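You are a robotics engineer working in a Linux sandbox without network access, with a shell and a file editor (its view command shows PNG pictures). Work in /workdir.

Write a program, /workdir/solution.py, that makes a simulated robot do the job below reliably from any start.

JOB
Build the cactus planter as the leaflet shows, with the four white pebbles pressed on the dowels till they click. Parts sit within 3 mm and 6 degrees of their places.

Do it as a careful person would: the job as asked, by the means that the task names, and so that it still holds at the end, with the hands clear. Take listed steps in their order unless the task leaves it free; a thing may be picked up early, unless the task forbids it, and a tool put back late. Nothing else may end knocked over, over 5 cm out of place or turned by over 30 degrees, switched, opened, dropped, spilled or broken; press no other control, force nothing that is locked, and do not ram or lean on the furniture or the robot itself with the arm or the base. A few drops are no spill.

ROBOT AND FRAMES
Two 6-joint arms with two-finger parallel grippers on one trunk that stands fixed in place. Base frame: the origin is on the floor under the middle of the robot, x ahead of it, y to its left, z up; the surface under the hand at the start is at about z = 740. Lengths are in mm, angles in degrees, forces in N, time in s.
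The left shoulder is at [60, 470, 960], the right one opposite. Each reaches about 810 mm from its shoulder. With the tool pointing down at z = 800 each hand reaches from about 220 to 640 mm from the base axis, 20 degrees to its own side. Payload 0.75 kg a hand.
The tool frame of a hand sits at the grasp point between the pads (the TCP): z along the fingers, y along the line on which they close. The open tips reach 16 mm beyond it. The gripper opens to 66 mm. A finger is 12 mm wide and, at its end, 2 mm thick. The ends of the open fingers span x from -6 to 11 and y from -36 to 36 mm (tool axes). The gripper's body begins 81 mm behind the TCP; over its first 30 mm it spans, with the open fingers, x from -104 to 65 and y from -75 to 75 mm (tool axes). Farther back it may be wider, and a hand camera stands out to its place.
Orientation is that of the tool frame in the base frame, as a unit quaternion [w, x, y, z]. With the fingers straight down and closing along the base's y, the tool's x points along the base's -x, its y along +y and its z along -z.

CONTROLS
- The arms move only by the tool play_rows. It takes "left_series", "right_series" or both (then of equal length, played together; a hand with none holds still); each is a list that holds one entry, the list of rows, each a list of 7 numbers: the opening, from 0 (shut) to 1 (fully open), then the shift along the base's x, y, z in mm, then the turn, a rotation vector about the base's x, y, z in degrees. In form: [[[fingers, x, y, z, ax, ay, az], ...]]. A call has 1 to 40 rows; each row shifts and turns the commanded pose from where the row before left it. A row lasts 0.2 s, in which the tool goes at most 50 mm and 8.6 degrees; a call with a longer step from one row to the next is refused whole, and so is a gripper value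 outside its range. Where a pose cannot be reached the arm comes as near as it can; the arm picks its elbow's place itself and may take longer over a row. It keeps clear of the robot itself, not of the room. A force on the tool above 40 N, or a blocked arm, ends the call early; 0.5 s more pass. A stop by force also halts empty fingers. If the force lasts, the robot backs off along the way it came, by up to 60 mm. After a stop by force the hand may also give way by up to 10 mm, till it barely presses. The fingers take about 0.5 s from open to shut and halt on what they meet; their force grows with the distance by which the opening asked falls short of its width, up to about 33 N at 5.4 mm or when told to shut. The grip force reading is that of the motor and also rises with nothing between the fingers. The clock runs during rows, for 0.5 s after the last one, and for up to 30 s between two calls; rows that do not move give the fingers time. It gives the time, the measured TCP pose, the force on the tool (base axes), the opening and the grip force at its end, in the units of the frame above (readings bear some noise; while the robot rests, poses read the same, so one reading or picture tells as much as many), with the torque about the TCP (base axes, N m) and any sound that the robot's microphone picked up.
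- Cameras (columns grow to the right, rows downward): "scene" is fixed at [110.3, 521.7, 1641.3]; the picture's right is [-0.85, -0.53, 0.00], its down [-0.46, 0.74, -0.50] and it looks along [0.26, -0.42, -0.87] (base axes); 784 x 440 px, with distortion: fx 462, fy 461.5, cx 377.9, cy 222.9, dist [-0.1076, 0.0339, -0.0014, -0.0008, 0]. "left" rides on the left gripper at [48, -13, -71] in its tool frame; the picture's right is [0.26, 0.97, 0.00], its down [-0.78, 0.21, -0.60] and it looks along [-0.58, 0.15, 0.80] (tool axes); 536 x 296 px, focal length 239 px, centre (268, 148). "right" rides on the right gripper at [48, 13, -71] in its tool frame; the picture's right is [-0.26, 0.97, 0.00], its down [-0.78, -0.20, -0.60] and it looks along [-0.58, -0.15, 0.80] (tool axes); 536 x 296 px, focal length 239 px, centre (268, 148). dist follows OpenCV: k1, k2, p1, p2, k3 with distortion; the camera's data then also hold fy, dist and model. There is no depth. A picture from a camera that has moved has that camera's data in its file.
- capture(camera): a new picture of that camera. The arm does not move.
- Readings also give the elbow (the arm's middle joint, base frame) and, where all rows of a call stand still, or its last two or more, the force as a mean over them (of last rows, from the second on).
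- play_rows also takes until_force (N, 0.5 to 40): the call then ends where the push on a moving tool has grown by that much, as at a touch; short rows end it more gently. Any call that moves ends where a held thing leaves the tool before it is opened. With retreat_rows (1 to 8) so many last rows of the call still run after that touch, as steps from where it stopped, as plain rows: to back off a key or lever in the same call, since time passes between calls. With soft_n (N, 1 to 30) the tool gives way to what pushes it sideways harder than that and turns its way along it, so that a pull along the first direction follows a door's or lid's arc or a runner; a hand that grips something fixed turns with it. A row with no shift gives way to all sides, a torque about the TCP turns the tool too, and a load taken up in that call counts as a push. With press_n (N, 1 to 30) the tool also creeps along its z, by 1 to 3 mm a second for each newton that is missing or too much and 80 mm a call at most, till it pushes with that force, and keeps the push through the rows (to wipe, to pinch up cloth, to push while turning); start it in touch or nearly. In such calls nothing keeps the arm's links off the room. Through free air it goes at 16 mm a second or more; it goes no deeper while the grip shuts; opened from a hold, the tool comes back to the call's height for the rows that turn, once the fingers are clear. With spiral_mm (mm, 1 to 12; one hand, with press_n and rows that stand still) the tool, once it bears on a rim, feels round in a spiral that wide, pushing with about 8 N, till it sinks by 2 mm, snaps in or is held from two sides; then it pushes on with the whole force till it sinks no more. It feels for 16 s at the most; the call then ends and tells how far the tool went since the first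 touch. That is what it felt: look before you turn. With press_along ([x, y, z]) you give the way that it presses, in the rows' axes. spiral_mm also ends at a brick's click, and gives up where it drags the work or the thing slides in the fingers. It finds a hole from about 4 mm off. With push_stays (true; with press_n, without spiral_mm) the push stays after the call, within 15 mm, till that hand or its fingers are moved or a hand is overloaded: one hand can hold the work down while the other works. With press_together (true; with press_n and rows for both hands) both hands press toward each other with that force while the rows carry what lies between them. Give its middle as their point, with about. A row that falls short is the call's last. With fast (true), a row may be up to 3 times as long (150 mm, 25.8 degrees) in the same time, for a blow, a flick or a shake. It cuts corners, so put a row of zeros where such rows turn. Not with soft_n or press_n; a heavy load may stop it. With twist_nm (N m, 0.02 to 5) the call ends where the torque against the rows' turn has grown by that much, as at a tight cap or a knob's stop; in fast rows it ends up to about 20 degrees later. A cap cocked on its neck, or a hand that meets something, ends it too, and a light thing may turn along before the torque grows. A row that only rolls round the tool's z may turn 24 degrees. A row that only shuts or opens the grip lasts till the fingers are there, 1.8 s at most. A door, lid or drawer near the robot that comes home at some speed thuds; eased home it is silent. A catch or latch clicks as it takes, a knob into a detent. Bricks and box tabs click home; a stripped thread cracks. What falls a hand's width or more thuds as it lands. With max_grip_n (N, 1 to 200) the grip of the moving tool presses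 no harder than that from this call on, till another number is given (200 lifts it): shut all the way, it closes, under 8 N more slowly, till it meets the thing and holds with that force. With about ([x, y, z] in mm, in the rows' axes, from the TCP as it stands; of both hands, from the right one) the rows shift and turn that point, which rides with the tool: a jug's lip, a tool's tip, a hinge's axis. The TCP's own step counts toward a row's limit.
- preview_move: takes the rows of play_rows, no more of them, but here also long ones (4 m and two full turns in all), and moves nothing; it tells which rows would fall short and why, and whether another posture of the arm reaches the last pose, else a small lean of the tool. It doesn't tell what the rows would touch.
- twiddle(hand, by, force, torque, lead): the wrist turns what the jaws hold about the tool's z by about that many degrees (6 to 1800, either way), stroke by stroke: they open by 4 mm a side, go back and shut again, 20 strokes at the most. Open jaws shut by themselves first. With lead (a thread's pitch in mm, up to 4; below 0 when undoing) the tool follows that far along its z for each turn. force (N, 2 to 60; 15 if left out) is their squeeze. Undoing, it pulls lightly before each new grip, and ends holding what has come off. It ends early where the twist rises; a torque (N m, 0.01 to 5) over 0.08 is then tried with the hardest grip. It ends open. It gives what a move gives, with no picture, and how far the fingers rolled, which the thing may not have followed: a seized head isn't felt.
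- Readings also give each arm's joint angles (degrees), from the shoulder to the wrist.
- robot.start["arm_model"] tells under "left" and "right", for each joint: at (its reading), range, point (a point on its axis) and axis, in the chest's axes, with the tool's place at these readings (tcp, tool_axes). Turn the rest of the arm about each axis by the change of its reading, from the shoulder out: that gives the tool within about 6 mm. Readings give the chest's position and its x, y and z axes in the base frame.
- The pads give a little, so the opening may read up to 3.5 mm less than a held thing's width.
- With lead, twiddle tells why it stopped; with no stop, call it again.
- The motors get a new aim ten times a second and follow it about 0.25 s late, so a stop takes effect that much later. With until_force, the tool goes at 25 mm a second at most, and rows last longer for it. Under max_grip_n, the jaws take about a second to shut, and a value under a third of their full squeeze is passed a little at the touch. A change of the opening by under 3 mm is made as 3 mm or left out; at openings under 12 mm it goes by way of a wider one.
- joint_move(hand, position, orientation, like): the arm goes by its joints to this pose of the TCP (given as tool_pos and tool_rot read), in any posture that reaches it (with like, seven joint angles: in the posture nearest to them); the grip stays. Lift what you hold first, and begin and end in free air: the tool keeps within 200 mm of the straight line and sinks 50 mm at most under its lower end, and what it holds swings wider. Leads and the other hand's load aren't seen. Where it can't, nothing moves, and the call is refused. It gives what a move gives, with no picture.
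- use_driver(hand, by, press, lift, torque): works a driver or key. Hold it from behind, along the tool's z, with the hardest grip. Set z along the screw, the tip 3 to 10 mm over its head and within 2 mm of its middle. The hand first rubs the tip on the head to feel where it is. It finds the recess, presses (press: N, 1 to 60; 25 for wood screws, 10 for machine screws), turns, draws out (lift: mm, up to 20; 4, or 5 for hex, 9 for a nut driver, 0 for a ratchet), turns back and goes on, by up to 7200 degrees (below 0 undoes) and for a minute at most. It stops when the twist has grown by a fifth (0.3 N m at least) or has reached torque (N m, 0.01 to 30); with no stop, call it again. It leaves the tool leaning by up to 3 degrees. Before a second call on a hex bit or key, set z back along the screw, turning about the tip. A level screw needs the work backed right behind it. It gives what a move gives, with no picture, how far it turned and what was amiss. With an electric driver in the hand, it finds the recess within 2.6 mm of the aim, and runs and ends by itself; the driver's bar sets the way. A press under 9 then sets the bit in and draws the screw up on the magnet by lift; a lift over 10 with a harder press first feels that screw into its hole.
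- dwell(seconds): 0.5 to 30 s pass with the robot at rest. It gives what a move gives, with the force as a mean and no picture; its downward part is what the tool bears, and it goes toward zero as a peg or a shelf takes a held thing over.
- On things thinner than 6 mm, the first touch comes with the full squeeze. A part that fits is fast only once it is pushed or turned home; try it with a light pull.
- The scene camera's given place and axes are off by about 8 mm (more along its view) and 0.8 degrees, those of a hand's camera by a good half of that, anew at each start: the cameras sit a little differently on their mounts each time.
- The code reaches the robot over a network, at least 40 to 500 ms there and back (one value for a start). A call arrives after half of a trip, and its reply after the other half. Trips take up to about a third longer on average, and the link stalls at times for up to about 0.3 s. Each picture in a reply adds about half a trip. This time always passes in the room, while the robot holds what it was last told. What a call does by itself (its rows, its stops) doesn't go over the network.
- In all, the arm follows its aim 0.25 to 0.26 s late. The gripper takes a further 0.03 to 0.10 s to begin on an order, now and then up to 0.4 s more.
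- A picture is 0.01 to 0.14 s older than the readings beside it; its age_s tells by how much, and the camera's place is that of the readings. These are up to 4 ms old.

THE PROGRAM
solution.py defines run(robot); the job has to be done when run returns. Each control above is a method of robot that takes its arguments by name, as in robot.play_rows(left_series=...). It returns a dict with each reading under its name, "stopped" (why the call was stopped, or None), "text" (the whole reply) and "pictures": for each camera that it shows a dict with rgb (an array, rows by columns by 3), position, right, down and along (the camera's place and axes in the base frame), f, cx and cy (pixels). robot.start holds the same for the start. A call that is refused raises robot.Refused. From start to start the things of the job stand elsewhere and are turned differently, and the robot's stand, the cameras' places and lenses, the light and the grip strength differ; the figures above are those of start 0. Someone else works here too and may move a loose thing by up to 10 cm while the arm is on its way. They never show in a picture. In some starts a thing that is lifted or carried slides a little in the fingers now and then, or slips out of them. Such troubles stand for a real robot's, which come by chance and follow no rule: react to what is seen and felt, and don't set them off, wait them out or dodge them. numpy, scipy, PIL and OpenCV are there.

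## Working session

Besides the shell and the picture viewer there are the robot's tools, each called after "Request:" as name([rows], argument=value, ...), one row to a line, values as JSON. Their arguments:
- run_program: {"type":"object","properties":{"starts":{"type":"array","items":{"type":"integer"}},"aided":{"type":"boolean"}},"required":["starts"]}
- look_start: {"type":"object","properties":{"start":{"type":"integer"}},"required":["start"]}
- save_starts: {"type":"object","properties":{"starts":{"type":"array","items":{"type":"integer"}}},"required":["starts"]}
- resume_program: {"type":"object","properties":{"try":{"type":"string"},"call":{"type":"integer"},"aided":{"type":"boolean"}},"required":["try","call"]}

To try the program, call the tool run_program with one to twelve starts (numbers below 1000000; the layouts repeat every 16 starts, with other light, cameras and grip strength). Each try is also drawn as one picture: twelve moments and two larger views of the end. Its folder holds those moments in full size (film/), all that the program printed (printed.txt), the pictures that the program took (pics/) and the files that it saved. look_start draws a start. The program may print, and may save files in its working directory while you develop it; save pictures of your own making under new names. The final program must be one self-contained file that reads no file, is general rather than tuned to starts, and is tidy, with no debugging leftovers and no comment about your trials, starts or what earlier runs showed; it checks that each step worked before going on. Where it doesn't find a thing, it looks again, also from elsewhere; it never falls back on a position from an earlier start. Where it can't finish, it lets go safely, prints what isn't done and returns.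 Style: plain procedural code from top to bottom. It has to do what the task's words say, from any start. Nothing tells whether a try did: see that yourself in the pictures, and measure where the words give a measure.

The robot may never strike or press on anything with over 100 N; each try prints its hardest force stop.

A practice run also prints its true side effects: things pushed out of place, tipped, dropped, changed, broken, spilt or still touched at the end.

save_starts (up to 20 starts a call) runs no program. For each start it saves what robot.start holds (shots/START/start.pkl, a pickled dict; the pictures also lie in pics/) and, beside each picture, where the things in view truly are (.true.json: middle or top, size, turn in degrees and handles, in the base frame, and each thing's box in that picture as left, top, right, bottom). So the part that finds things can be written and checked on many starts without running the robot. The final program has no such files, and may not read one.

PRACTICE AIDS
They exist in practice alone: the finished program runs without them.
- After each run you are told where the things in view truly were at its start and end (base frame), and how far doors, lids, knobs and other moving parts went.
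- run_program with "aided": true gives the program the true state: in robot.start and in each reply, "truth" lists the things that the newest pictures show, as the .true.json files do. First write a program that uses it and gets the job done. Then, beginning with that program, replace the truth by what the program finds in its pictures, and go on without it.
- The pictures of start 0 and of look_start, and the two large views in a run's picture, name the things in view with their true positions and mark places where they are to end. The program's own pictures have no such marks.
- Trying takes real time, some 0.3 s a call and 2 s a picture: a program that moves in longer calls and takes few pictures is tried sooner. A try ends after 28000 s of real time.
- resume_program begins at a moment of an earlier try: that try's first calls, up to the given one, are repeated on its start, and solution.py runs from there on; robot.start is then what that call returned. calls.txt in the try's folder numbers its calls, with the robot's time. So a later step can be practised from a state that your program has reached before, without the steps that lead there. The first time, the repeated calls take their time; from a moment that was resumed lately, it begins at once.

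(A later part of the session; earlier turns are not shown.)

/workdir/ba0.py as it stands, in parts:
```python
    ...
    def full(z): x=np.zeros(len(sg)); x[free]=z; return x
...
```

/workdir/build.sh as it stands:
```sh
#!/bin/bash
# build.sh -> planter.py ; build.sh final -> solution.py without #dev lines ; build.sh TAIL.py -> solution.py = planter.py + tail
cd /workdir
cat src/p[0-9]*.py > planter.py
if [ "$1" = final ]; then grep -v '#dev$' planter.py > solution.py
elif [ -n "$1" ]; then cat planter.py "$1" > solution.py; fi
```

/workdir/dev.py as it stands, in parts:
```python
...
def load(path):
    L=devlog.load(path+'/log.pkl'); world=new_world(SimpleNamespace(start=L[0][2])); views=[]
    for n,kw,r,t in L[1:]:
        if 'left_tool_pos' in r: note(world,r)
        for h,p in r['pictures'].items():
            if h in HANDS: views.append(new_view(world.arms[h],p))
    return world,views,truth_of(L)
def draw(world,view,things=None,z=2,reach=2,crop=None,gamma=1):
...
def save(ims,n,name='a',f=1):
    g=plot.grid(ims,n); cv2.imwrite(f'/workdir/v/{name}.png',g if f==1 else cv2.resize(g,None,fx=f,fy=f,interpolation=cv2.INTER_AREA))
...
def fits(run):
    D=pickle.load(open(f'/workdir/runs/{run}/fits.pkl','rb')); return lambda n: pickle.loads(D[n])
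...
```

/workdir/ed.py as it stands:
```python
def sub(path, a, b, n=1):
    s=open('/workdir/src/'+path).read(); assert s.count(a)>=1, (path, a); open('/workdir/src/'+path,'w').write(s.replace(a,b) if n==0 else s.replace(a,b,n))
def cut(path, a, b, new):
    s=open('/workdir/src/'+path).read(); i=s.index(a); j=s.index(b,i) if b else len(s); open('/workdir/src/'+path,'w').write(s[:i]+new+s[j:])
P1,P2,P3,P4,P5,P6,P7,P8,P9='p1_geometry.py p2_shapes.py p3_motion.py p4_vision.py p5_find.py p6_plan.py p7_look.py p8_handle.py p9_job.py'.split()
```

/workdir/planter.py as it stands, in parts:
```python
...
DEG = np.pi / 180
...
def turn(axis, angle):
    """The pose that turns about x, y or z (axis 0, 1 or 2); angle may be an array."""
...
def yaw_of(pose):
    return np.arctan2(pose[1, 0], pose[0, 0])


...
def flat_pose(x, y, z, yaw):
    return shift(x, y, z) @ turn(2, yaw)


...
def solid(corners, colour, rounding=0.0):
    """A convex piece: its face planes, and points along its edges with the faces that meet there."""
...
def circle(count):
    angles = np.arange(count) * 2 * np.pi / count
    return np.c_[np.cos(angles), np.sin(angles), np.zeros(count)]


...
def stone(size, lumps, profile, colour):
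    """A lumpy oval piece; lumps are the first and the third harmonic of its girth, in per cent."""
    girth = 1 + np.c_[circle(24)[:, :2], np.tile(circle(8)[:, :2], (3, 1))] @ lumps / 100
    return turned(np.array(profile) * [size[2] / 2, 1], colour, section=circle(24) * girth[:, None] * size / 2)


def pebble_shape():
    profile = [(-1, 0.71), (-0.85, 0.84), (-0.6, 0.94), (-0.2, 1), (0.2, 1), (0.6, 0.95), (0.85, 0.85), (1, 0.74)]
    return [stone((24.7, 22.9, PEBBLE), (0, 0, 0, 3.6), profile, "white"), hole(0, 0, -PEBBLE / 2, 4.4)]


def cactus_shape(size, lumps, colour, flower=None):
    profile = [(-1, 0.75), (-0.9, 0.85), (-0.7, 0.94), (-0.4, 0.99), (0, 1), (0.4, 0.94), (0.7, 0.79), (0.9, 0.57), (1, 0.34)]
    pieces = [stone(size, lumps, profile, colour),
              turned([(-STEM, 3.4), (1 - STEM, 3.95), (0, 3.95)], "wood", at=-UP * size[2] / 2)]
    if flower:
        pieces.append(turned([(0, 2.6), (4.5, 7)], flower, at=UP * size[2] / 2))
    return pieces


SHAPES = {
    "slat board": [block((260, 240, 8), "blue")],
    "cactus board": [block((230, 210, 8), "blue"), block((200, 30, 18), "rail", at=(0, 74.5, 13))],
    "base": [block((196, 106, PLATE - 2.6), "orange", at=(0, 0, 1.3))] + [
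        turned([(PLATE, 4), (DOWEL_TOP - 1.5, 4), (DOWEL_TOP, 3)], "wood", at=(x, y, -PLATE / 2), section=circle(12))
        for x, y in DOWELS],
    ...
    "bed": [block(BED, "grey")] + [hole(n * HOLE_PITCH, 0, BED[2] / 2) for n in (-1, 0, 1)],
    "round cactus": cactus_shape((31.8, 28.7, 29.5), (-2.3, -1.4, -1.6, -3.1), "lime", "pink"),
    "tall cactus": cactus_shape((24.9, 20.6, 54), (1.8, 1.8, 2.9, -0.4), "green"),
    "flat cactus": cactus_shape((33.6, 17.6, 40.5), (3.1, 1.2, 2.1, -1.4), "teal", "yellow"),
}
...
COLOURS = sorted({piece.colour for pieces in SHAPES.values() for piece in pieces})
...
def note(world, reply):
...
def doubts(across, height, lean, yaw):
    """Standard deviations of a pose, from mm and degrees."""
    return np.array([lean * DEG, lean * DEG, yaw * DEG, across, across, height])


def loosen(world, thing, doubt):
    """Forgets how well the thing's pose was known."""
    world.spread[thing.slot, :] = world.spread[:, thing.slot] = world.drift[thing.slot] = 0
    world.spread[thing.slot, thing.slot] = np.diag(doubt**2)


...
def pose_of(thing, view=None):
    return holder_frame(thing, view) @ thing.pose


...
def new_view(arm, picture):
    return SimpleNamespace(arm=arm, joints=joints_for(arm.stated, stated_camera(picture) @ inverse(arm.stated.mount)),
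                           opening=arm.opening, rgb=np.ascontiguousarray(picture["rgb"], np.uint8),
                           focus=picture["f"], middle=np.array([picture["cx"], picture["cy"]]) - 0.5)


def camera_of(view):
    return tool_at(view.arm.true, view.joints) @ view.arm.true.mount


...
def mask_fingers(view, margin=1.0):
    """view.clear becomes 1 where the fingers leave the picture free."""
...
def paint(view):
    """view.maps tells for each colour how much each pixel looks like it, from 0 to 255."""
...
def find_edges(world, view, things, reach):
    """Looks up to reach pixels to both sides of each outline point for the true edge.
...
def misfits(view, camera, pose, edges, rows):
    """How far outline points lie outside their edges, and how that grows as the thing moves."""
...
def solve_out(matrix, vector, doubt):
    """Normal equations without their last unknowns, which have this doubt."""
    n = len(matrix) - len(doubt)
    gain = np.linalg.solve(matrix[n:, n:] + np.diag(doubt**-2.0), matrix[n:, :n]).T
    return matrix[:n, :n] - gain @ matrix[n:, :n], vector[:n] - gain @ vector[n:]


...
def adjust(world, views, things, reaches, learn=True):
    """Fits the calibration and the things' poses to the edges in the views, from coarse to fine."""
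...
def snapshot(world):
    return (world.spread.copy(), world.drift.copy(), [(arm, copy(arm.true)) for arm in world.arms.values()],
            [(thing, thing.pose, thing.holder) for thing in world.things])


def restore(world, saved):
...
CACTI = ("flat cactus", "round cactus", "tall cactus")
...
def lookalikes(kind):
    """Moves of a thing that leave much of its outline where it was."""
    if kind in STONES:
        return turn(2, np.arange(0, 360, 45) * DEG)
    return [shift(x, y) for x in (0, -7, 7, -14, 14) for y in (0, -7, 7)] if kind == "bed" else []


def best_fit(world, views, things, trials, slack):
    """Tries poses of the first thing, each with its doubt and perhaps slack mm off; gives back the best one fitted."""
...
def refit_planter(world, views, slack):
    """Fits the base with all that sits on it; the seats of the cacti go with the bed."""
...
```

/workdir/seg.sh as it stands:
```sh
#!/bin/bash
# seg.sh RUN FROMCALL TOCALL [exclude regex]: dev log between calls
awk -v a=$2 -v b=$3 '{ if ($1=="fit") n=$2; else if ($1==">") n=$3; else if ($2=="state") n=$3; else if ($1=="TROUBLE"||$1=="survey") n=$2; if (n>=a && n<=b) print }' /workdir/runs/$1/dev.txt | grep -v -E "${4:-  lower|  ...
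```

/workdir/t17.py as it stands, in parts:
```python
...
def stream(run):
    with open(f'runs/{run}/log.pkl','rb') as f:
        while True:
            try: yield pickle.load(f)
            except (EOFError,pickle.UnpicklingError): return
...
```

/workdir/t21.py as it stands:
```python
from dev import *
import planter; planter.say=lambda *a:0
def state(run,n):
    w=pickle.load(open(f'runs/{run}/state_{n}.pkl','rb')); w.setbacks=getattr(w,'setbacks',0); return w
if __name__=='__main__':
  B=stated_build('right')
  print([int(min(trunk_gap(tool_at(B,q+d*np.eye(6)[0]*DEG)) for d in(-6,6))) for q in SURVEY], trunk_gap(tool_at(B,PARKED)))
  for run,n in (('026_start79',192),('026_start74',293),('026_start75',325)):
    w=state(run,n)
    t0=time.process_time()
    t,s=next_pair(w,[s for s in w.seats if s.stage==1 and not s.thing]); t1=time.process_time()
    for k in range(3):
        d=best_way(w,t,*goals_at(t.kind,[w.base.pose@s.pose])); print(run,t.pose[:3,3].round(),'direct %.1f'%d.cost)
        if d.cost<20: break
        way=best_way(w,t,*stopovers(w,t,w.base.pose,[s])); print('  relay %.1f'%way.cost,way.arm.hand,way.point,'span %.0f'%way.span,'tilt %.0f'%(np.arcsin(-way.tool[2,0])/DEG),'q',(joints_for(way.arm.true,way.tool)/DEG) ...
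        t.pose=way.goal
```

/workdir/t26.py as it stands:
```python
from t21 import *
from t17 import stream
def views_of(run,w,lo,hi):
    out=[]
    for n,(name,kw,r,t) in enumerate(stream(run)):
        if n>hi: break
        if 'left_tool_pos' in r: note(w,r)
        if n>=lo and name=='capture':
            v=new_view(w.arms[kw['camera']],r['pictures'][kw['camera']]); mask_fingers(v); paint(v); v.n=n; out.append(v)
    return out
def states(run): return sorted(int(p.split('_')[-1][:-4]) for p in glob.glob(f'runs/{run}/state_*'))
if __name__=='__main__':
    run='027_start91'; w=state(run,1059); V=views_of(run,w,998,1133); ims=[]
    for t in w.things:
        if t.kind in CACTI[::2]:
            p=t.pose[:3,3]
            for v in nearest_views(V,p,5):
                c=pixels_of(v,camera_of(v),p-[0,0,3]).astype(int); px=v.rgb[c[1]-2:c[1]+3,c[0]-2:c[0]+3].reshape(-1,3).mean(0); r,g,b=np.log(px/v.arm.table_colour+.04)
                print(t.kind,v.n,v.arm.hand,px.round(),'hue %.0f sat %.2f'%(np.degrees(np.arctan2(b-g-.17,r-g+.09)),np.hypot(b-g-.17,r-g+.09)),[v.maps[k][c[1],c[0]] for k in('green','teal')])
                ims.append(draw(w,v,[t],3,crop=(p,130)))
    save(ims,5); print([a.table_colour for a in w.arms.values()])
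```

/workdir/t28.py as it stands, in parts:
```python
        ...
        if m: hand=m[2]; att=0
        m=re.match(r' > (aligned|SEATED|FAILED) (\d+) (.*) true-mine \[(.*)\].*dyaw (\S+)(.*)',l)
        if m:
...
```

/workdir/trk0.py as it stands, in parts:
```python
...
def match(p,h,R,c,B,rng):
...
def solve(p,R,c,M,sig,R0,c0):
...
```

```bash
cd /workdir && python - <<'E'
from ed import *
import re,glob
s=open('src/'+P8).read(); s=re.sub(r"    say\(\[\(round\(p\[0\].*\n","",s); open('src/'+P8,'w').write(s)
for k in('tall','round','flat'):
  out=[]
  for r in sorted(glob.glob('runs/02[567]_start*')):
    L=open(r+'/dev.txt').read().split('\n'); o=[]
    for i,l in enumerate(L):
        m=re.match(r' > CHECKED \d+ '+k+r'.*dyaw (\S+)',l)
        if m and L[i+1].startswith(' off'): e=float(L[i+1].split()[1]); o.append('%.0f(%.0f)'%(e+float(m[1]),e))
    if o: out.append(r[-3:].strip('t')+':'+'>'.join(o))
  print(k,' '.join(out))
E
./seg.sh 027_start93 560 900 | grep -E 'tall|off' | tail -32 | cut -c1-120
```

```text
tall 73:-10(-48) 76:7(-0) 77:0(-2) 78:-4(-9)>5(2) 80:-15(-13)>-2(3) 81:5(5)>1(-1) 82:-6(-4) 101:-0(-2) 84:-2(-4) 87:4(4) 88:1(-2) 89:4(6)>-1(-3) 90:2(2) 93:0(-13)>12(2) 95:3(10)>-6(-5)>-4(-6) 96:8(-9)>17(17)>-1(-1)
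round 76:0(-5)>4(1) 77:-2(3) 78:2(-1) 80:-4(-4) 81:0(-3) 82:1(-1) 101:89(85)>4(0) 84:-1(1) 87:-1(-2) 88:4(1) 89:-1(1) 90:1(-1) 93:-3(-1) 95:-7(-12)>3(-4) 96:8(10)>-1(2)
flat 73:0(0) 76:-1(-3) 77:-0(-1) 78:2(1) 80:1(-3) 81:2(2) 82:1(1) 101:-1(-2) 84:-1(-0) 87:2(1) 88:-1(-0) 89:0(-1) 90:1(1) 93:0(-1) 95:1(2) 96:0(-4)
 recognise tall cactus 0.78 [352.5 -388.63 783.41] 0.18
take tall cactus right cost 0.75
 fit 748 tall cactus [226.54 0.91] [-0.02 -0.01 0.25 0.31 0.61 -0.01] [0.91 0.91]
 fit 750 tall cactus [181.29 0.92] [0.01 0.01 0.02 -0.33 -0.31 -0.] [0.92 0.92]
 fit 754 tall cactus [266.34 0.95] [2.3 1.1 1.52 -0.39 0.67 -0.04] [0.93 0.95]
 > gripped 754 tall cactus true-mine [-0.6 -0.4 1.4] z 776.0 tilt 3 /2 dyaw -1 
 hold tall cactus 266.34 0.97
 hold tall cactus 266.34 0.9
 hold tall cactus 266.33 0.85
 > aligned 766 tall cactus true-mine [2. -1.4 0.7] z 852.0 tilt 0 /0 dyaw -0 
 hold tall cactus 229.65 0.75
 hold tall cactus 217.4 0.69
 > SEATED 781 tall cactus true-mine [0.7 -0.4 0.2] z 829.0 tilt 0 /1 dyaw -1 
 there tall cactus 209.67 0.77
 off -0.63 [-0.7 0.76 0.01]
 there tall cactus 0.0 0.0
 there? close tall cactus 495.27 0.63
 > CHECKED 831 tall cactus true-mine [0.4 -0.1 -0.3] z 829.0 tilt 0 /0 dyaw 13 
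 off -12.64 [-0.95 0.2 0.59]
take tall cactus right cost 0.24
 fit 833 tall cactus [192.02 0.78] [0.35 0.1 0.37 -0.18 -0.4 -0.19] [0.78 0.78]
 fit 835 tall cactus [194.57 0.73] [0.39 -0.01 0.05 0.28 0.1 -0.2] [0.73 0.73]
 fit 839 tall cactus [205.95 0.68] [-0.51 1.01 0.29 0.06 0.83 0.07] [0.68 0.67]
 > gripped 839 tall cactus true-mine [1.5 0.6 -0.] z 829.0 tilt 0 /1 dyaw 12 
 there tall cactus 0.0 0.0
 there? close tall cactus 498.23 0.68
 > CHECKED 852 tall cactus true-mine [0.5 -0.8 -0.2] z 829.0 tilt 0 /0 dyaw 10 
 off 1.95 [-0.06 0.67 0.44]
 off -0.73 [-0.69 0.42 -0.38]
 off -0.04 [2.56 -1.42 0.26]
 off -0.34 [1.4 1.19 0.32]
```

```bash
cd /workdir && python - <<'E'
from t26 import *
for run in sorted(glob.glob('runs/027_start*')):
    D={}
    for n,(name,kw,r,t) in enumerate(stream(run[5:])):
        for t in r.get('truth',[]):
            if 'cactus' in t['name'] and 'pebble' in t['name']: D[t['name'][:4]]=t['size']
        if n>62: break
    print(run[-3:],D)
E
cat > t31.py <<'E'
from t26 import *
run='027_start93'; print(states(run)[-8:]); w=state(run,[s for s in states(run) if s>=831][0])
t=[t for t in w.things if t.kind=='tall cactus'][0]
V=views_of(run,w,846,852)+views_of(run,w,740,750)[-5:-2]
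save([draw(w,v,[t],3,crop=(pose_of(t)[:3,3],170)) for v in V[:3]],3)
E
python t31.py
```

```text
101 {'roun': [32.0, 29.0, 51.0], 'tall': [25.0, 21.0, 71.0], 'flat': [34.0, 18.0, 63.0]}
t83 {'roun': [32.0, 29.0, 51.0], 'tall': [25.0, 21.0, 71.0], 'flat': [34.0, 18.0, 63.0]}
t84 {'roun': [32.0, 29.0, 51.0], 'tall': [25.0, 21.0, 71.0], 'flat': [34.0, 18.0, 63.0]}
t86 {'roun': [32.0, 29.0, 51.0], 'tall': [25.0, 21.0, 71.0], 'flat': [34.0, 18.0, 63.0]}
t87 {'roun': [32.0, 29.0, 51.0], 'tall': [25.0, 21.0, 71.0], 'flat': [34.0, 18.0, 63.0]}
t88 {'roun': [32.0, 29.0, 51.0], 'tall': [25.0, 21.0, 71.0], 'flat': [34.0, 18.0, 63.0]}
t89 {'roun': [32.0, 29.0, 51.0], 'tall': [25.0, 21.0, 71.0], 'flat': [34.0, 18.0, 63.0]}
t90 {'roun': [32.0, 29.0, 51.0], 'tall': [25.0, 21.0, 71.0], 'flat': [34.0, 18.0, 63.0]}
t91 {'roun': [32.0, 29.0, 51.0], 'tall': [25.0, 21.0, 71.0], 'flat': [34.0, 18.0, 63.0]}
t93 {'roun': [32.0, 29.0, 51.0], 'tall': [25.0, 21.0, 71.0], 'flat': [34.0, 18.0, 63.0]}
t95 {'roun': [32.0, 29.0, 51.0], 'tall': [25.0, 21.0, 71.0], 'flat': [34.0, 18.0, 63.0]}
t96 {'roun': [32.0, 29.0, 51.0], 'tall': [25.0, 21.0, 71.0], 'flat': [34.0, 18.0, 63.0]}
[740, 781, 819, 825, 846, 852, 859, 880]
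```

View /workdir/v/a.png

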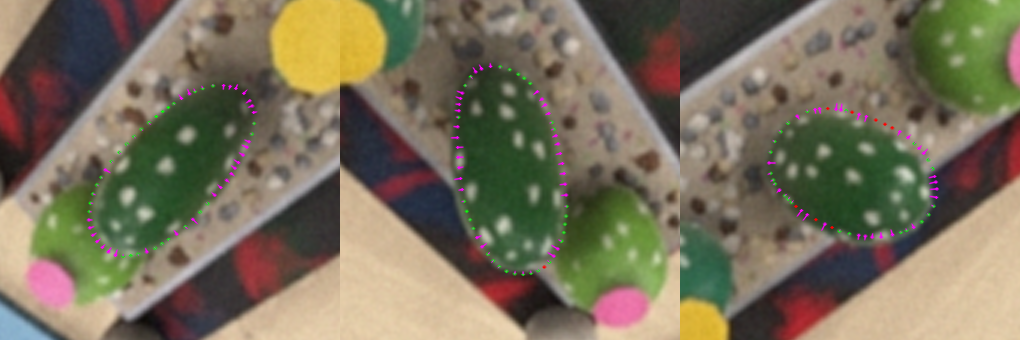

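```bash
cd /workdir && ./build.sh && cat > t32.py <<'E'
# collects close views of standing cacti with true yaw
from t26 import *
out=[]
for run in sorted(glob.glob('runs/02[567]_start*')):
    run=run[5:]; txt=open(f'runs/{run}/dev.txt').read(); S=states(run)
    ev=[(int(m[1]),m[2],'bed') for m in re.finditer(r' > CHECKED (\d+) (\w+ cactus)',txt)]
    ev+=[(int(m[1])+6,m[2],'rail') for m in re.finditer(r'=== state (\d+) .*\n.*fits.*\n  recognise (\w+ cactus) \S+ \[.*\] [0-4]\.',txt)]
    if not ev: continue
    W={n:state(run,[s for s in S if s<=n][-1]) for n,_,_ in ev}; V={n:[] for n in W}; T={}
    for n,(name,kw,r,t) in enumerate(stream(run)):
        for t in r.get('truth',[]): T[KIND.get(t['name'],t['name'])]=t
        for m,kind,where in ev:
            w=W[m]
            if m-7<=n<=m and 'left_tool_pos' in r: note(w,r)
            if m-5<=n<=m and name=='capture':
                v=new_view(w.arms[kw['camera']],r['pictures'][kw['camera']]); mask_fingers(v); paint(v); v.maps={k:v.maps[k] for k in('green','teal','lime','pink','yellow','wood')}; v.clear=(v.clear*255).astype(np.uint8); V[m].append(v)
            if n==m and len(V[m])>=3 and kind in T:
                th=[t for t in w.things if t.kind==kind][0]
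                if where=='bed': w.base.pose=w.base.pose.copy()
                pickle.dump((run,m,kind,where,w,th,V[m],dict(T[kind])),open(f'v/cd_{kind[:4]}_{run}_{m}.pkl','wb')); out.append(kind); V[m]=[]
print(collections.Counter(out))
E
mkdir -p v; time python t32.py; du -shc v/cd_* | tail -1; df -h . | tail -1
```

```text
0	total
/dev/vda        252G   14G   68G  18% /Traceback (most recent call last):
  File "/workdir/t32.py", line 6, in <module>
    ev=[(int(m[1]),m[2],'bed') for m in re.finditer(r' > CHECKED (\d+) (\w+ cactus)',txt)]
                                        ^^
NameError: name 're' is not defined. Did you forget to import 're'?

real	0m0.363s
user	0m0.338s
sys	0m0.020s
du: cannot access 'v/cd_*': No such file or directory
```

```bash
cd /workdir && sed -i 's/^from t26 import \*/from t26 import *\nimport re, collections/' t32.py && time python t32.py; du -shc v/cd_* | tail -1
```

```text
Counter({'tall cactus': 43, 'flat cactus': 37, 'round cactus': 33})
575M	total
real	0m11.130s
user	0m8.826s
sys	0m2.221s
```

```bash
cd /workdir && cat > t33.py <<'E'
from dev import *
import planter as P, sys; P.say=lambda *a:0
kind=sys.argv[1]+' cactus'
def data():
    for f in sorted(glob.glob(f'v/cd_{kind[:4]}_*')):
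        run,m,k,where,w,th,V,T=pickle.load(open(f,'rb'))
        for v in V: v.clear=v.clear.astype(np.float32)/255
        if T['tilt']>3: continue
        pose=pose_of(th); th.holder=None; th.pose=flat_pose(*pose[:3,3],T['yaw']*DEG)
        w.things=[t for t in w.things if t is th or t.kind in CACTI and where=='bed']
        yield run,m,where,w,th,V,T
U=np.array([-1,-.9,-.7,-.4,0,.4,.7,.9,1]); A=np.arange(24)*np.pi/12
size={'tall':(24.9,20.6,54),'round':(31.8,28.7,29.5),'flat':(33.6,17.6,40.5)}[sys.argv[1]]
l={'tall':(1.8,1.8,2.9,-.4),'round':(-2.3,-1.4,-1.6,-3.1),'flat':(3.1,1.2,2.1,-1.4)}[sys.argv[1]]
NP=int(sys.argv[2]); NH=int(sys.argv[3])
def feats(a,u):
    H=np.stack([f(k*a) for k in range(1,NH+1) for f in(np.cos,np.sin)],-1)
    return np.concatenate([H*(u[...,None]**p) for p in range(NP)],-1)
lumps=np.zeros(2*NH*NP); lumps[[0,1,4,5]]=np.array(l)/100; prof=np.array([.75,.85,.94,.99,1,.94,.79,.57,.34]); h=size[2]
def build():
    a,u=np.meshgrid(A,U); r=prof[:,None]*(1+feats(a,u)@lumps)
    C=np.stack([r*np.cos(a)*size[0]/2,r*np.sin(a)*size[1]/2,u*h/2],-1).reshape(-1,3)
    SHAPES[kind][0]=solid(C,SHAPES[kind][0].colour)
D=list(data())
def evaluate():
    E=[]
    for run,m,where,w,th,V,T in D:
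        s=snapshot(w); p0=th.pose
        f=best_fit(w,V,[th],[(p0@turn(2,a*DEG),doubts(1,.5,.3,15)) for a in(-14,14,166,194)],2); restore(w,s)
        E.append((((yaw_of(f.pose)-T['yaw']*DEG)/DEG+90)%180-90,f.share,where=='bed',np.cos(yaw_of(f.pose)-T['yaw']*DEG)<0))
    E=np.array(E)
    for b in(0,1): e=E[E[:,2]==b]; print('  bed' if b else '  rail','rms %.1f share %.2f flips %d'%(np.sqrt((e[:,0]**2).mean()),e[:,1].mean(),e[:,3].sum()),e[:,0].round().astype(int).tolist())
for it in range(5):
    build(); n=len(lumps)+len(U)+1; M=np.zeros((n,n)); b=np.zeros(n); tot=[]
    for run,m,where,w,th,V,T in D:
        loosen(w,th,doubts(2,2,.7,.3)); adjust(w,V,[th],[6,4.5,3.9,3,2] if it==0 else [3,2],learn=False); w.drift[th.slot]=0
        rows=[]
        for i,v in enumerate(V):
            e=find_edges(w,v,[th],2.5); r=(e.trust>0)&(e.colour==COLOURS.index(SHAPES[kind][0].colour))
            err,sl=misfits(v,camera_of(v),th.pose,e,r); p=e.local[r]; pull=sl[:,3:]@th.pose[:3,:3]
            a=np.arctan2(p[:,1]/size[1],p[:,0]/size[0]); u=np.clip(p[:,2]/(h/2),-1,1); rad=(pull[:,:2]*p[:,:2]).sum(1)
            hat=np.stack([np.interp(u,U,row) for row in np.eye(len(U))],1)
            per=np.zeros((len(p),4*len(V))); per[:,4*i:4*i+3]=sl[:,3:]; per[:,4*i+3]=e.scale[r]
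            J=np.c_[feats(a,u)*rad[:,None],hat*(rad/np.interp(u,U,prof))[:,None],pull[:,2]*u/2,sl,per]
            wt=e.trust[r]*np.minimum(e.span[r]/3,1)/(1+(err/1.0)**2)**2/.5**2
            rows.append((J,err,wt))
        J,err,wt=map(np.concatenate,zip(*rows)); tot.append((wt*err**2).sum()/wt.sum())
        m_,b_=solve_out(J.T@(J*wt[:,None]),J.T@(wt*err),np.r_[.7*DEG,.7*DEG,.5*DEG,.6,.6,.6,[.2,.2,.2,.1]*len(V)]); M+=m_; b+=b_
    if it==0 and len(sys.argv)>4: evaluate()
    x=-np.linalg.solve(M+np.diag(np.r_[np.full(len(lumps),1/.004**2),np.full(len(U),1/.01**2),1/.2**2]),b)
    lumps+=x[:len(lumps)]; prof+=x[len(lumps):-1]; h+=x[-1]; print(it,'rms px %.3f'%np.sqrt(np.mean(tot)),flush=True)
print((lumps*100).round(1).reshape(NP,-1).tolist(),prof.round(2).tolist(),round(h,1)); build(); evaluate()
E
(time python t33.py tall 2 3 e) > v/o1 2>&1 & (python t33.py tall 3 4) > v/o2 2>&1; wait; cat v/o1 v/o2
```

```text
  rail rms 16.0 share 0.73 flips 3 [1, -1, -1, 0, -2, 5, 3, -1, -1, 0, 0, 0, -3, -41, -43, -32, -1, 1]
  bed rms 3.5 share 0.72 flips 2 [5, -6, 1, -1, -1, 2, -7, 1, -3, 2, -3, -3, 1, -1, 1, -1, -2, -4, -8, 5, -2, -3, 0, -7, 0]
0 rms px 0.507
1 rms px 0.485
2 rms px 0.478
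3 rms px 0.476
4 rms px 0.479
[[2.4, 1.1, -0.5, -0.3, 3.4, -0.7], [-0.1, -0.4, -1.0, -0.1, -0.3, -0.2]] [0.77, 0.83, 0.91, 0.97, 0.99, 0.93, 0.79, 0.58, 0.36] 53.1
  rail rms 16.3 share 0.75 flips 3 [2, 3, 2, -1, -1, 5, 4, -1, -1, 0, 2, -1, -2, -41, -45, -32, 0, 1]
  bed rms 3.2 share 0.75 flips 0 [1, 0, 1, 0, 0, 3, -5, 0, -2, 1, -8, -4, 0, -4, 1, 0, -3, -1, -5, 6, 2, -3, -3, -6, -2]

real	0m16.701s
user	0m16.122s
sys	0m0.447s
0 rms px 0.507
1 rms px 0.483
2 rms px 0.478
3 rms px 0.477
4 rms px 0.476
[[2.1, 1.1, -0.2, -0.2, 3.4, -0.5, -0.3, -0.4], [-0.1, -0.4, -1.1, 0.0, -0.3, -0.2, -0.0, -0.3], [-0.6, -0.1, -0.9, 0.0, 0.0, -0.4, 0.3, 0.3]] [0.77, 0.83, 0.91, 0.97, 0.99, 0.93, 0.79, 0.58, 0.36] 53.0
  rail rms 15.8 share 0.75 flips 3 [0, 3, 2, -1, -2, 5, 4, -1, -1, 1, 1, -2, -1, -39, -43, -32, 1, -2]
  bed rms 2.8 share 0.75 flips 0 [5, 2, 0, -1, -2, 0, -4, 0, -2, 1, -2, 0, 0, -3, 2, 1, -4, -3, -5, -2, 4, -4, -2, -5, -1]
```

```bash
cd /workdir && cat > t34.py <<'E'
from dev import *
import planter as P, sys; P.say=lambda *a:0
kind=sys.argv[1]+' cactus'
if len(sys.argv)>2:
    U=np.array([-1,-.9,-.7,-.4,0,.4,.7,.9,1]); a,u=np.meshgrid(np.arange(24)*np.pi/12,U)
    prof=np.array([0.77, 0.83, 0.91, 0.97, 0.99, 0.93, 0.79, 0.58, 0.36]); L=np.array([[2.4, 1.1, -0.5, -0.3, 3.4, -0.7], [-0.1, -0.4, -1.0, -0.1, -0.3, -0.2]])/100*[[1],[sys.argv[2]=='b']]
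    H=np.stack([f(k*a) for k in(1,2,3) for f in(np.cos,np.sin)],-1); r=prof[:,None]*(1+H@L[0]+u*(H@L[1]))
    SHAPES[kind][0]=solid(np.stack([r*np.cos(a)*24.9/2,r*np.sin(a)*20.6/2,u*53.1/2],-1).reshape(-1,3),'green')
R={}
for f in sorted(glob.glob(f'v/cd_{kind[:4]}_*')):
    run,m,k,where,w,th,V,T=pickle.load(open(f,'rb'))
    if where!='bed': continue
    for v in V: v.clear=v.clear.astype(np.float32)/255; v.maps={}; paint(v)
    refit_planter(w,V,4); p0=th.pose; err=lambda p:((yaw_of(w.base.pose@p)/DEG-T['yaw'])+90)%180-90
    R.setdefault('before',[]).append(err(p0))
    for name,d,two in(('now',doubts(1,.5,.3,15),0),('two',doubts(1,.5,.3,15),1),('tilt',doubts(1,1,1,15),0),('tilt two',doubts(1,1,1,15),1)):
        fit=best_fit(w,V,[th],[(p0@mv,d) for mv in lookalikes(kind)],2)
        if two: fit=best_fit(w,V,[th],[(fit.pose,d)],2)
        R.setdefault(name,[]).append(err(fit.pose)); th.pose=p0
for k,e in R.items(): print('%-9s rms %.1f'%(k,np.sqrt(np.mean(np.square(e)))),np.round(e).astype(int).tolist())
E
(python t34.py tall; python t34.py round) > v/o1 2>&1 & (python t34.py tall a;python t34.py tall b) > v/o2 2>&1; wait; cat v/o1 v/o2
```

```text
before    rms 5.9 [6, -6, -2, 1, -3, 0, 3, -4, -2, 2, -3, -3, 1, -3, 0, -1, 0, 0, -10, -3, 4, -2, 0, -21, -13]
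now       rms 6.5 [4, -6, -5, -10, -2, 2, 0, -1, -3, 2, -16, -3, 0, -4, 2, -1, -12, -2, -9, 8, 1, -4, -1, -17, 0]
two       rms 5.4 [6, -6, -7, -5, -3, 1, 0, -1, -2, 2, -11, -4, 0, -5, 2, -1, -6, -1, -9, 3, 1, -4, -1, -16, -2]
tilt      rms 5.3 [3, -3, -6, -4, -1, 3, -2, -1, -2, -11, -6, -3, 1, -5, 2, -1, -4, -2, -11, 1, 3, -5, -1, -17, -1]
tilt two  rms 5.2 [1, -1, -6, -4, -2, 2, -1, 0, -2, -7, -10, -4, 1, -5, 2, -1, -4, -4, -11, 5, 2, -5, -1, -14, 0]
before    rms 3.1 [-2, -3, 6, -3, 0, -4, -3, -3, 0, 1, -1, -4, 3, -2, 2, 0, -7, -2, 2]
now       rms 3.4 [-5, -3, 6, -2, 0, -4, -4, -3, -3, 1, -2, -4, 3, -2, 2, -5, -6, 2, 3]
two       rms 3.5 [-4, -3, 6, -3, -1, -3, -3, -3, -4, 1, -2, -3, 3, -2, 2, -5, -7, 3, 3]
tilt      rms 3.5 [-4, -3, 6, -2, -1, -3, -3, -3, -4, 1, -1, -4, 3, -2, 3, -5, -7, 3, 3]
tilt two  rms 3.4 [-5, -2, 6, -3, 0, -3, -3, -3, -4, 1, -2, -3, 2, -2, 2, -5, -6, 2, 3]
before    rms 5.6 [6, -6, -1, 1, -2, 0, 3, -4, -2, 1, -2, -1, 1, -4, 1, -1, -1, 1, -9, -4, 4, -2, 0, -20, -12]
now       rms 2.9 [5, -4, 1, -2, 1, 3, -1, -2, -3, -1, 0, -1, 1, -5, 4, 0, -1, 1, -7, -3, 1, -2, 0, -5, -3]
two       rms 3.1 [5, -6, 0, -3, 1, 4, -1, -2, -3, -1, 0, -2, 2, -6, 4, -1, -2, 0, -6, -3, -2, -1, 0, -7, -2]
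tilt      rms 6.3 [-21, -3, 1, -3, 2, 4, -1, -2, -3, -16, -6, -3, 4, -6, 4, 0, -3, -2, -6, 0, 0, -3, 0, -9, -2]
tilt two  rms 5.3 [-17, -3, 1, -5, 6, 3, -2, -2, -4, -9, -7, -4, 4, -6, 3, -1, -4, -2, -6, 3, -3, -2, 0, -6, -1]
before    rms 5.7 [6, -7, -2, 1, -2, 0, 3, -4, -2, 1, -2, -2, 0, -4, 1, -1, 0, 1, -9, -3, 5, -2, -1, -20, -12]
now       rms 3.4 [5, -5, -4, -3, 1, 4, 7, -1, -2, 1, -1, -2, 0, -4, 2, -1, 0, -2, -6, -2, 2, -1, -1, -5, -4]
two       rms 3.4 [5, -6, -4, -4, 2, 3, -1, -1, -2, 0, 0, -3, 0, -4, 2, -1, -1, 0, -6, -2, 1, -2, -1, -9, -3]
tilt      rms 3.7 [-1, -5, -4, -4, 2, 5, 0, -1, -2, -1, -6, -3, 1, -5, 2, -1, -3, -3, -6, 0, 1, -3, -1, -9, -3]
tilt two  rms 3.6 [-2, -5, -5, -4, 4, 3, -1, 0, -3, -2, -7, -3, 4, -5, 2, -1, -3, -3, -5, 3, 0, -1, -1, -7, -3]
```

```bash
cd /workdir && rm v/cd_tall_027_start91_* v/cd_flat_027_start91_* 2>/dev/null; (python t33.py tall 1 3; python t33.py round 1 3 e) > v/o1 2>&1 & (python t33.py flat 1 3 e) > v/o2 2>&1; wait; cat v/o1 v/o2 | grep -v '^[1-3] rms'
```

```text
0 rms px 0.489
4 rms px 0.457
[[2.1, 0.9, -0.5, -0.2, 3.6, -0.8]] [0.77, 0.83, 0.91, 0.97, 0.99, 0.93, 0.79, 0.58, 0.36] 53.0
  rail rms 1.9 share 0.83 flips 0 [-1, 2, 1, -1, -1, 5, 4, -1, -1, 1, 1, 0, -2, -1, -1]
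  bed rms 3.2 share 0.74 flips 0 [2, 2, -2, 0, -1, 2, 1, -1, -3, 1, -10, -3, 2, -5, 5, -1, -4, -2, -5, 5, 0, -2, -1, -1, -1]
  rail rms 2.5 share 0.90 flips 0 [1, -3, 0, -1, -1, -2, 2, 2, 5, -2, -2, 5, 2, -1]
  bed rms 3.1 share 0.92 flips 0 [-7, 2, 6, -3, 2, 1, -2, 3, 2, 2, 4, -5, -1, 0, -1, 0, 3, 0, 1]
0 rms px 0.467
4 rms px 0.459
[[-2.3, -1.6, -0.4, -0.1, -1.5, -3.1]] [0.75, 0.86, 0.94, 0.99, 1.01, 0.94, 0.8, 0.57, 0.34] 29.5
  rail rms 3.1 share 0.90 flips 0 [-1, -4, 2, -5, -1, -2, 1, -1, 3, 0, -1, 5, 7, -1]
  bed rms 3.0 share 0.92 flips 0 [-6, 2, -4, -3, 2, 0, -2, 3, 4, 3, -5, -5, 0, 1, -1, 1, 2, 0, 2]
  rail rms 0.8 share 0.84 flips 0 [-1, 1, 1, 0, 0, 0, -1, 0, 1, 0, 0, 1, -1, 0, -2, -1, 1, 0]
  bed rms 1.4 share 0.79 flips 1 [-3, -2, -1, -1, -2, 0, 0, 0, 0, 0, 0, 0, 0, -3, 1, -2]
0 rms px 0.476
4 rms px 0.463
[[3.4, 1.5, 0.9, -0.2, 1.7, -1.9]] [0.73, 0.84, 0.92, 0.97, 0.99, 0.92, 0.77, 0.57, 0.34] 40.4
  rail rms 1.1 share 0.85 flips 0 [-1, 0, 1, 0, 1, 0, -1, 0, 2, 0, 1, 2, -1, 0, -2, -1, 1, 1]
  bed rms 1.1 share 0.81 flips 0 [2, -2, -1, -1, -1, 0, 0, 0, -1, -1, 0, 0, 0, -2, 0, -1]
```

```bash
cd /workdir && python - <<'E'
from ed import *
sub(P2,"[(-1, 0.75), (-0.9, 0.85), (-0.7, 0.94), (-0.4, 0.99), (0, 1), (0.4, 0.94), (0.7, 0.79), (0.9, 0.57), (1, 0.34)]","[(-1, 0.76), (-0.9, 0.84), (-0.7, 0.92), (-0.4, 0.98), (0, 1), (0.4, 0.94), (0.7, 0.795), (0.9, 0.58), (1, 0.35)]")
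sub(P2,"(31.8, 28.7, 29.5), (-2.3, -1.4, -1.6, -3.1)","(31.9, 28.9, 29.5), (-2.3, -1.5, -1.5, -3.1)")
sub(P2,"(24.9, 20.6, 54), (1.8, 1.8, 2.9, -0.4)","(24.6, 20.5, 53.1), (2.3, 1.0, 3.5, -0.7)")
sub(P2,"(33.6, 17.6, 40.5), (3.1, 1.2, 2.1, -1.4)","(33.4, 17.3, 40.4), (3.4, 1.5, 1.7, -1.9)")
E
./build.sh; (python t34.py tall | head -3) > v/o1 2>&1 & (python t34.py round | head -2;python t34.py flat | head -2) > v/o2 2>&1; wait; cat v/o1 v/o2 | grep -v -i -e pipe -e trace -e '^ '
```

```text
before    rms 5.7 [6, -7, -1, 1, -3, 1, 3, -4, -2, 1, -2, -2, 1, -4, 1, -1, -1, 1, -9, -3, 4, -2, 0, -20, -13]
now       rms 3.6 [5, -6, -3, -3, 0, 4, 0, -3, -2, -1, -1, -2, 1, -4, 2, -1, -3, -3, -7, -2, 0, -3, -8, -6, -3]
two       rms 3.6 [5, -6, -5, -3, 2, 3, 1, -3, -3, -2, 0, -3, 1, -5, 1, -1, -4, -3, -7, -2, -2, -2, -1, -9, -2]
before    rms 3.0 [-2, -4, 5, -4, -1, -4, -3, -2, 0, 1, -1, -4, 3, -2, 2, 0, -7, -2, 3]
now       rms 3.6 [-5, -4, 4, -4, -1, -5, -2, -3, -3, 1, -2, -5, 3, -1, 2, -4, -7, 3, 3]
before    rms 1.3 [1, -1, -1, -2, -3, -1, 0, 0, 0, -1, 0, 0, 0, 0, 0, -3]
now       rms 1.3 [0, -1, -1, -2, -3, -1, 0, 0, 0, -1, 0, 0, 0, 1, 0, -3]
```

```bash
cd /workdir && python - <<'E'
from ed import *
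sub(P2,'''lumps are the first and the third harmonic of its girth, in per cent."""
    girth = 1 + np.c_[circle(24)[:, :2], np.tile(circle(8)[:, :2], (3, 1))] @ lumps / 100
''','''lumps are the first three harmonics of its girth, in per cent."""
    girth = 1 + np.hstack([circle(24)[np.arange(24) * k % 24, :2] for k in (1, 2, 3)]) @ lumps / 100
''')
sub(P2,"(0, 0, 0, 3.6)","(0, 0, 0, 0, 0, 3.6)")
sub(P2,"(-2.3, -1.5, -1.5, -3.1)","(-2.3, -1.5, 0, -0.2, -1.5, -3.1)")
sub(P2,"(2.3, 1.0, 3.5, -0.7)","(2.3, 1.0, 0, -0.45, 3.5, -0.8)")
sub(P2,"(3.4, 1.5, 1.7, -1.9)","(3.4, 1.5, 0, -0.2, 1.7, -1.9)")
E
./build.sh; (python t34.py tall | head -3) > v/o1 2>&1 & (python t34.py round | head -2;python t34.py flat | head -2) > v/o2 2>&1; wait; cat v/o1 v/o2 | grep -v -i -e pipe -e trace -e '^ '; (python stub.py 0 1 2 3 4 5 6 7 > v/o1 2>&1 & python stub.py 8 9 10 11 12 13 14 15 > v/o2 2>&1; wait; cat v/o1 v/o2 | cut -c1-330)
```

```text
before    rms 5.6 [6, -6, -2, 1, -2, 1, 4, -4, -2, 2, -2, -2, 1, -3, 1, 0, 0, 1, -9, -3, 5, -2, 0, -20, -12]
now       rms 3.3 [5, -5, -3, -2, 2, 5, -1, -2, -2, 0, -3, -1, 2, -5, 5, -1, -2, -2, -7, -2, 1, -3, 0, -6, -3]
two       rms 3.5 [6, -4, -4, -4, 3, 4, 1, -2, -2, 0, -5, -1, 3, -5, 5, -1, -2, 1, -7, -1, 2, -1, 1, -7, -2]
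before    rms 3.0 [-2, -4, 5, -3, -1, -4, -2, -2, 0, 1, -1, -4, 3, -2, 2, 0, -7, -2, 3]
now       rms 4.4 [-5, -4, 4, -3, -1, -4, -2, -2, -3, 1, -2, -5, 4, -1, 1, -4, -6, 13, 3]
before    rms 1.2 [0, -1, -1, -2, -3, -1, 0, 0, 1, -1, 0, 0, 0, 0, 0, -3]
now       rms 1.2 [0, -1, -1, -1, -3, -1, 0, 0, 0, -1, 0, 0, 0, 1, 0, -3]
0 baL2  | wrist 329 t 20 cpu 1 ['61, in grip\n    seen, share = support(world, views[1:], [thing])\n                  ~~~~~~~^^^^^^^^^^^^^^^^^^^^^^^^^^^\n  File "/workdir/planter.py", line 803, in support\n    edges = find_edges(world, view, things, 2.5)\n  File "/workdir/planter.py", line 665, in find_edges\n    edges = outline
1 > loL5  | wrist 296 t 40 cpu 2 ['61, in grip\n    seen, share = support(world, views[1:], [thing])\n                  ~~~~~~~^^^^^^^^^^^^^^^^^^^^^^^^^^^\n  File "/workdir/planter.py", line 803, in support\n    edges = find_edges(world, view, things, 2.5)\n  File "/workdir/planter.py", line 665, in find_edges\n    edges = outli
2 > loL2  | wrist 329 t 35 cpu 2 ['61, in grip\n    seen, share = support(world, views[1:], [thing])\n                  ~~~~~~~^^^^^^^^^^^^^^^^^^^^^^^^^^^\n  File "/workdir/planter.py", line 803, in support\n    edges = find_edges(world, view, things, 2.5)\n  File "/workdir/planter.py", line 665, in find_edges\n    edges = outli
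3 > peL0  | wrist 329 t 31 cpu 4 ['61, in grip\n    seen, share = support(world, views[1:], [thing])\n                  ~~~~~~~^^^^^^^^^^^^^^^^^^^^^^^^^^^\n  File "/workdir/planter.py", line 803, in support\n    edges = find_edges(world, view, things, 2.5)\n  File "/workdir/planter.py", line 665, in find_edges\n    edges = outli
4 baL0  | wrist 329 t 18 cpu 1 ['61, in grip\n    seen, share = support(world, views[1:], [thing])\n                  ~~~~~~~^^^^^^^^^^^^^^^^^^^^^^^^^^^\n  File "/workdir/planter.py", line 803, in support\n    edges = find_edges(world, view, things, 2.5)\n  File "/workdir/planter.py", line 665, in find_edges\n    edges = outline
5 > loL2  | wrist 329 t 34 cpu 2 ['61, in grip\n    seen, share = support(world, views[1:], [thing])\n                  ~~~~~~~^^^^^^^^^^^^^^^^^^^^^^^^^^^\n  File "/workdir/planter.py", line 803, in support\n    edges = find_edges(world, view, things, 2.5)\n  File "/workdir/planter.py", line 665, in find_edges\n    edges = outli
6 > loL1  | wrist 329 t 34 cpu 3 ['61, in grip\n    seen, share = support(world, views[1:], [thing])\n                  ~~~~~~~^^^^^^^^^^^^^^^^^^^^^^^^^^^\n  File "/workdir/planter.py", line 803, in support\n    edges = find_edges(world, view, things, 2.5)\n  File "/workdir/planter.py", line 665, in find_edges\n    edges = outli
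7 > flR4  | wrist 329 t 35 cpu 2 ['61, in grip\n    seen, share = support(world, views[1:], [thing])\n                  ~~~~~~~^^^^^^^^^^^^^^^^^^^^^^^^^^^\n  File "/workdir/planter.py", line 803, in support\n    edges = find_edges(world, view, things, 2.5)\n  File "/workdir/planter.py", line 665, in find_edges\n    edges = outli
8 > shL1  | wrist 329 t 33 cpu 2 ['61, in grip\n    seen, share = support(world, views[1:], [thing])\n                  ~~~~~~~^^^^^^^^^^^^^^^^^^^^^^^^^^^\n  File "/workdir/planter.py", line 803, in support\n    edges = find_edges(world, view, things, 2.5)\n  File "/workdir/planter.py", line 665, in find_edges\n    edges = outli
9 > shR2  | wrist 329 t 34 cpu 2 ['61, in grip\n    seen, share = support(world, views[1:], [thing])\n                  ~~~~~~~^^^^^^^^^^^^^^^^^^^^^^^^^^^\n  File "/workdir/planter.py", line 803, in support\n    edges = find_edges(world, view, things, 2.5)\n  File "/workdir/planter.py", line 665, in find_edges\n    edges = outli
10 > shL1  | wrist 329 t 32 cpu 2 ['61, in grip\n    seen, share = support(world, views[1:], [thing])\n                  ~~~~~~~^^^^^^^^^^^^^^^^^^^^^^^^^^^\n  File "/workdir/planter.py", line 803, in support\n    edges = find_edges(world, view, things, 2.5)\n  File "/workdir/planter.py", line 665, in find_edges\n    edges = outl
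11 > shR1  | wrist 329 t 33 cpu 2 ['61, in grip\n    seen, share = support(world, views[1:], [thing])\n                  ~~~~~~~^^^^^^^^^^^^^^^^^^^^^^^^^^^\n  File "/workdir/planter.py", line 803, in support\n    edges = find_edges(world, view, things, 2.5)\n  File "/workdir/planter.py", line 665, in find_edges\n    edges = outl
12 > peR0  | wrist 329 t 31 cpu 4 ['61, in grip\n    seen, share = support(world, views[1:], [thing])\n                  ~~~~~~~^^^^^^^^^^^^^^^^^^^^^^^^^^^\n  File "/workdir/planter.py", line 803, in support\n    edges = find_edges(world, view, things, 2.5)\n  File "/workdir/planter.py", line 665, in find_edges\n    edges = outl
13 > peL0  | wrist 329 t 31 cpu 4 ['61, in grip\n    seen, share = support(world, views[1:], [thing])\n                  ~~~~~~~^^^^^^^^^^^^^^^^^^^^^^^^^^^\n  File "/workdir/planter.py", line 803, in support\n    edges = find_edges(world, view, things, 2.5)\n  File "/workdir/planter.py", line 665, in find_edges\n    edges = outl
14 > shL3 shL3  | wrist 329 t 41 cpu 2 ['61, in grip\n    seen, share = support(world, views[1:], [thing])\n                  ~~~~~~~^^^^^^^^^^^^^^^^^^^^^^^^^^^\n  File "/workdir/planter.py", line 803, in support\n    edges = find_edges(world, view, things, 2.5)\n  File "/workdir/planter.py", line 665, in find_edges\n    edges =
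15 > loR2  | wrist 299 t 33 cpu 2 ['61, in grip\n    seen, share = support(world, views[1:], [thing])\n                  ~~~~~~~^^^^^^^^^^^^^^^^^^^^^^^^^^^\n  File "/workdir/planter.py", line 803, in support\n    edges = find_edges(world, view, things, 2.5)\n  File "/workdir/planter.py", line 665, in find_edges\n    edges = outl
```

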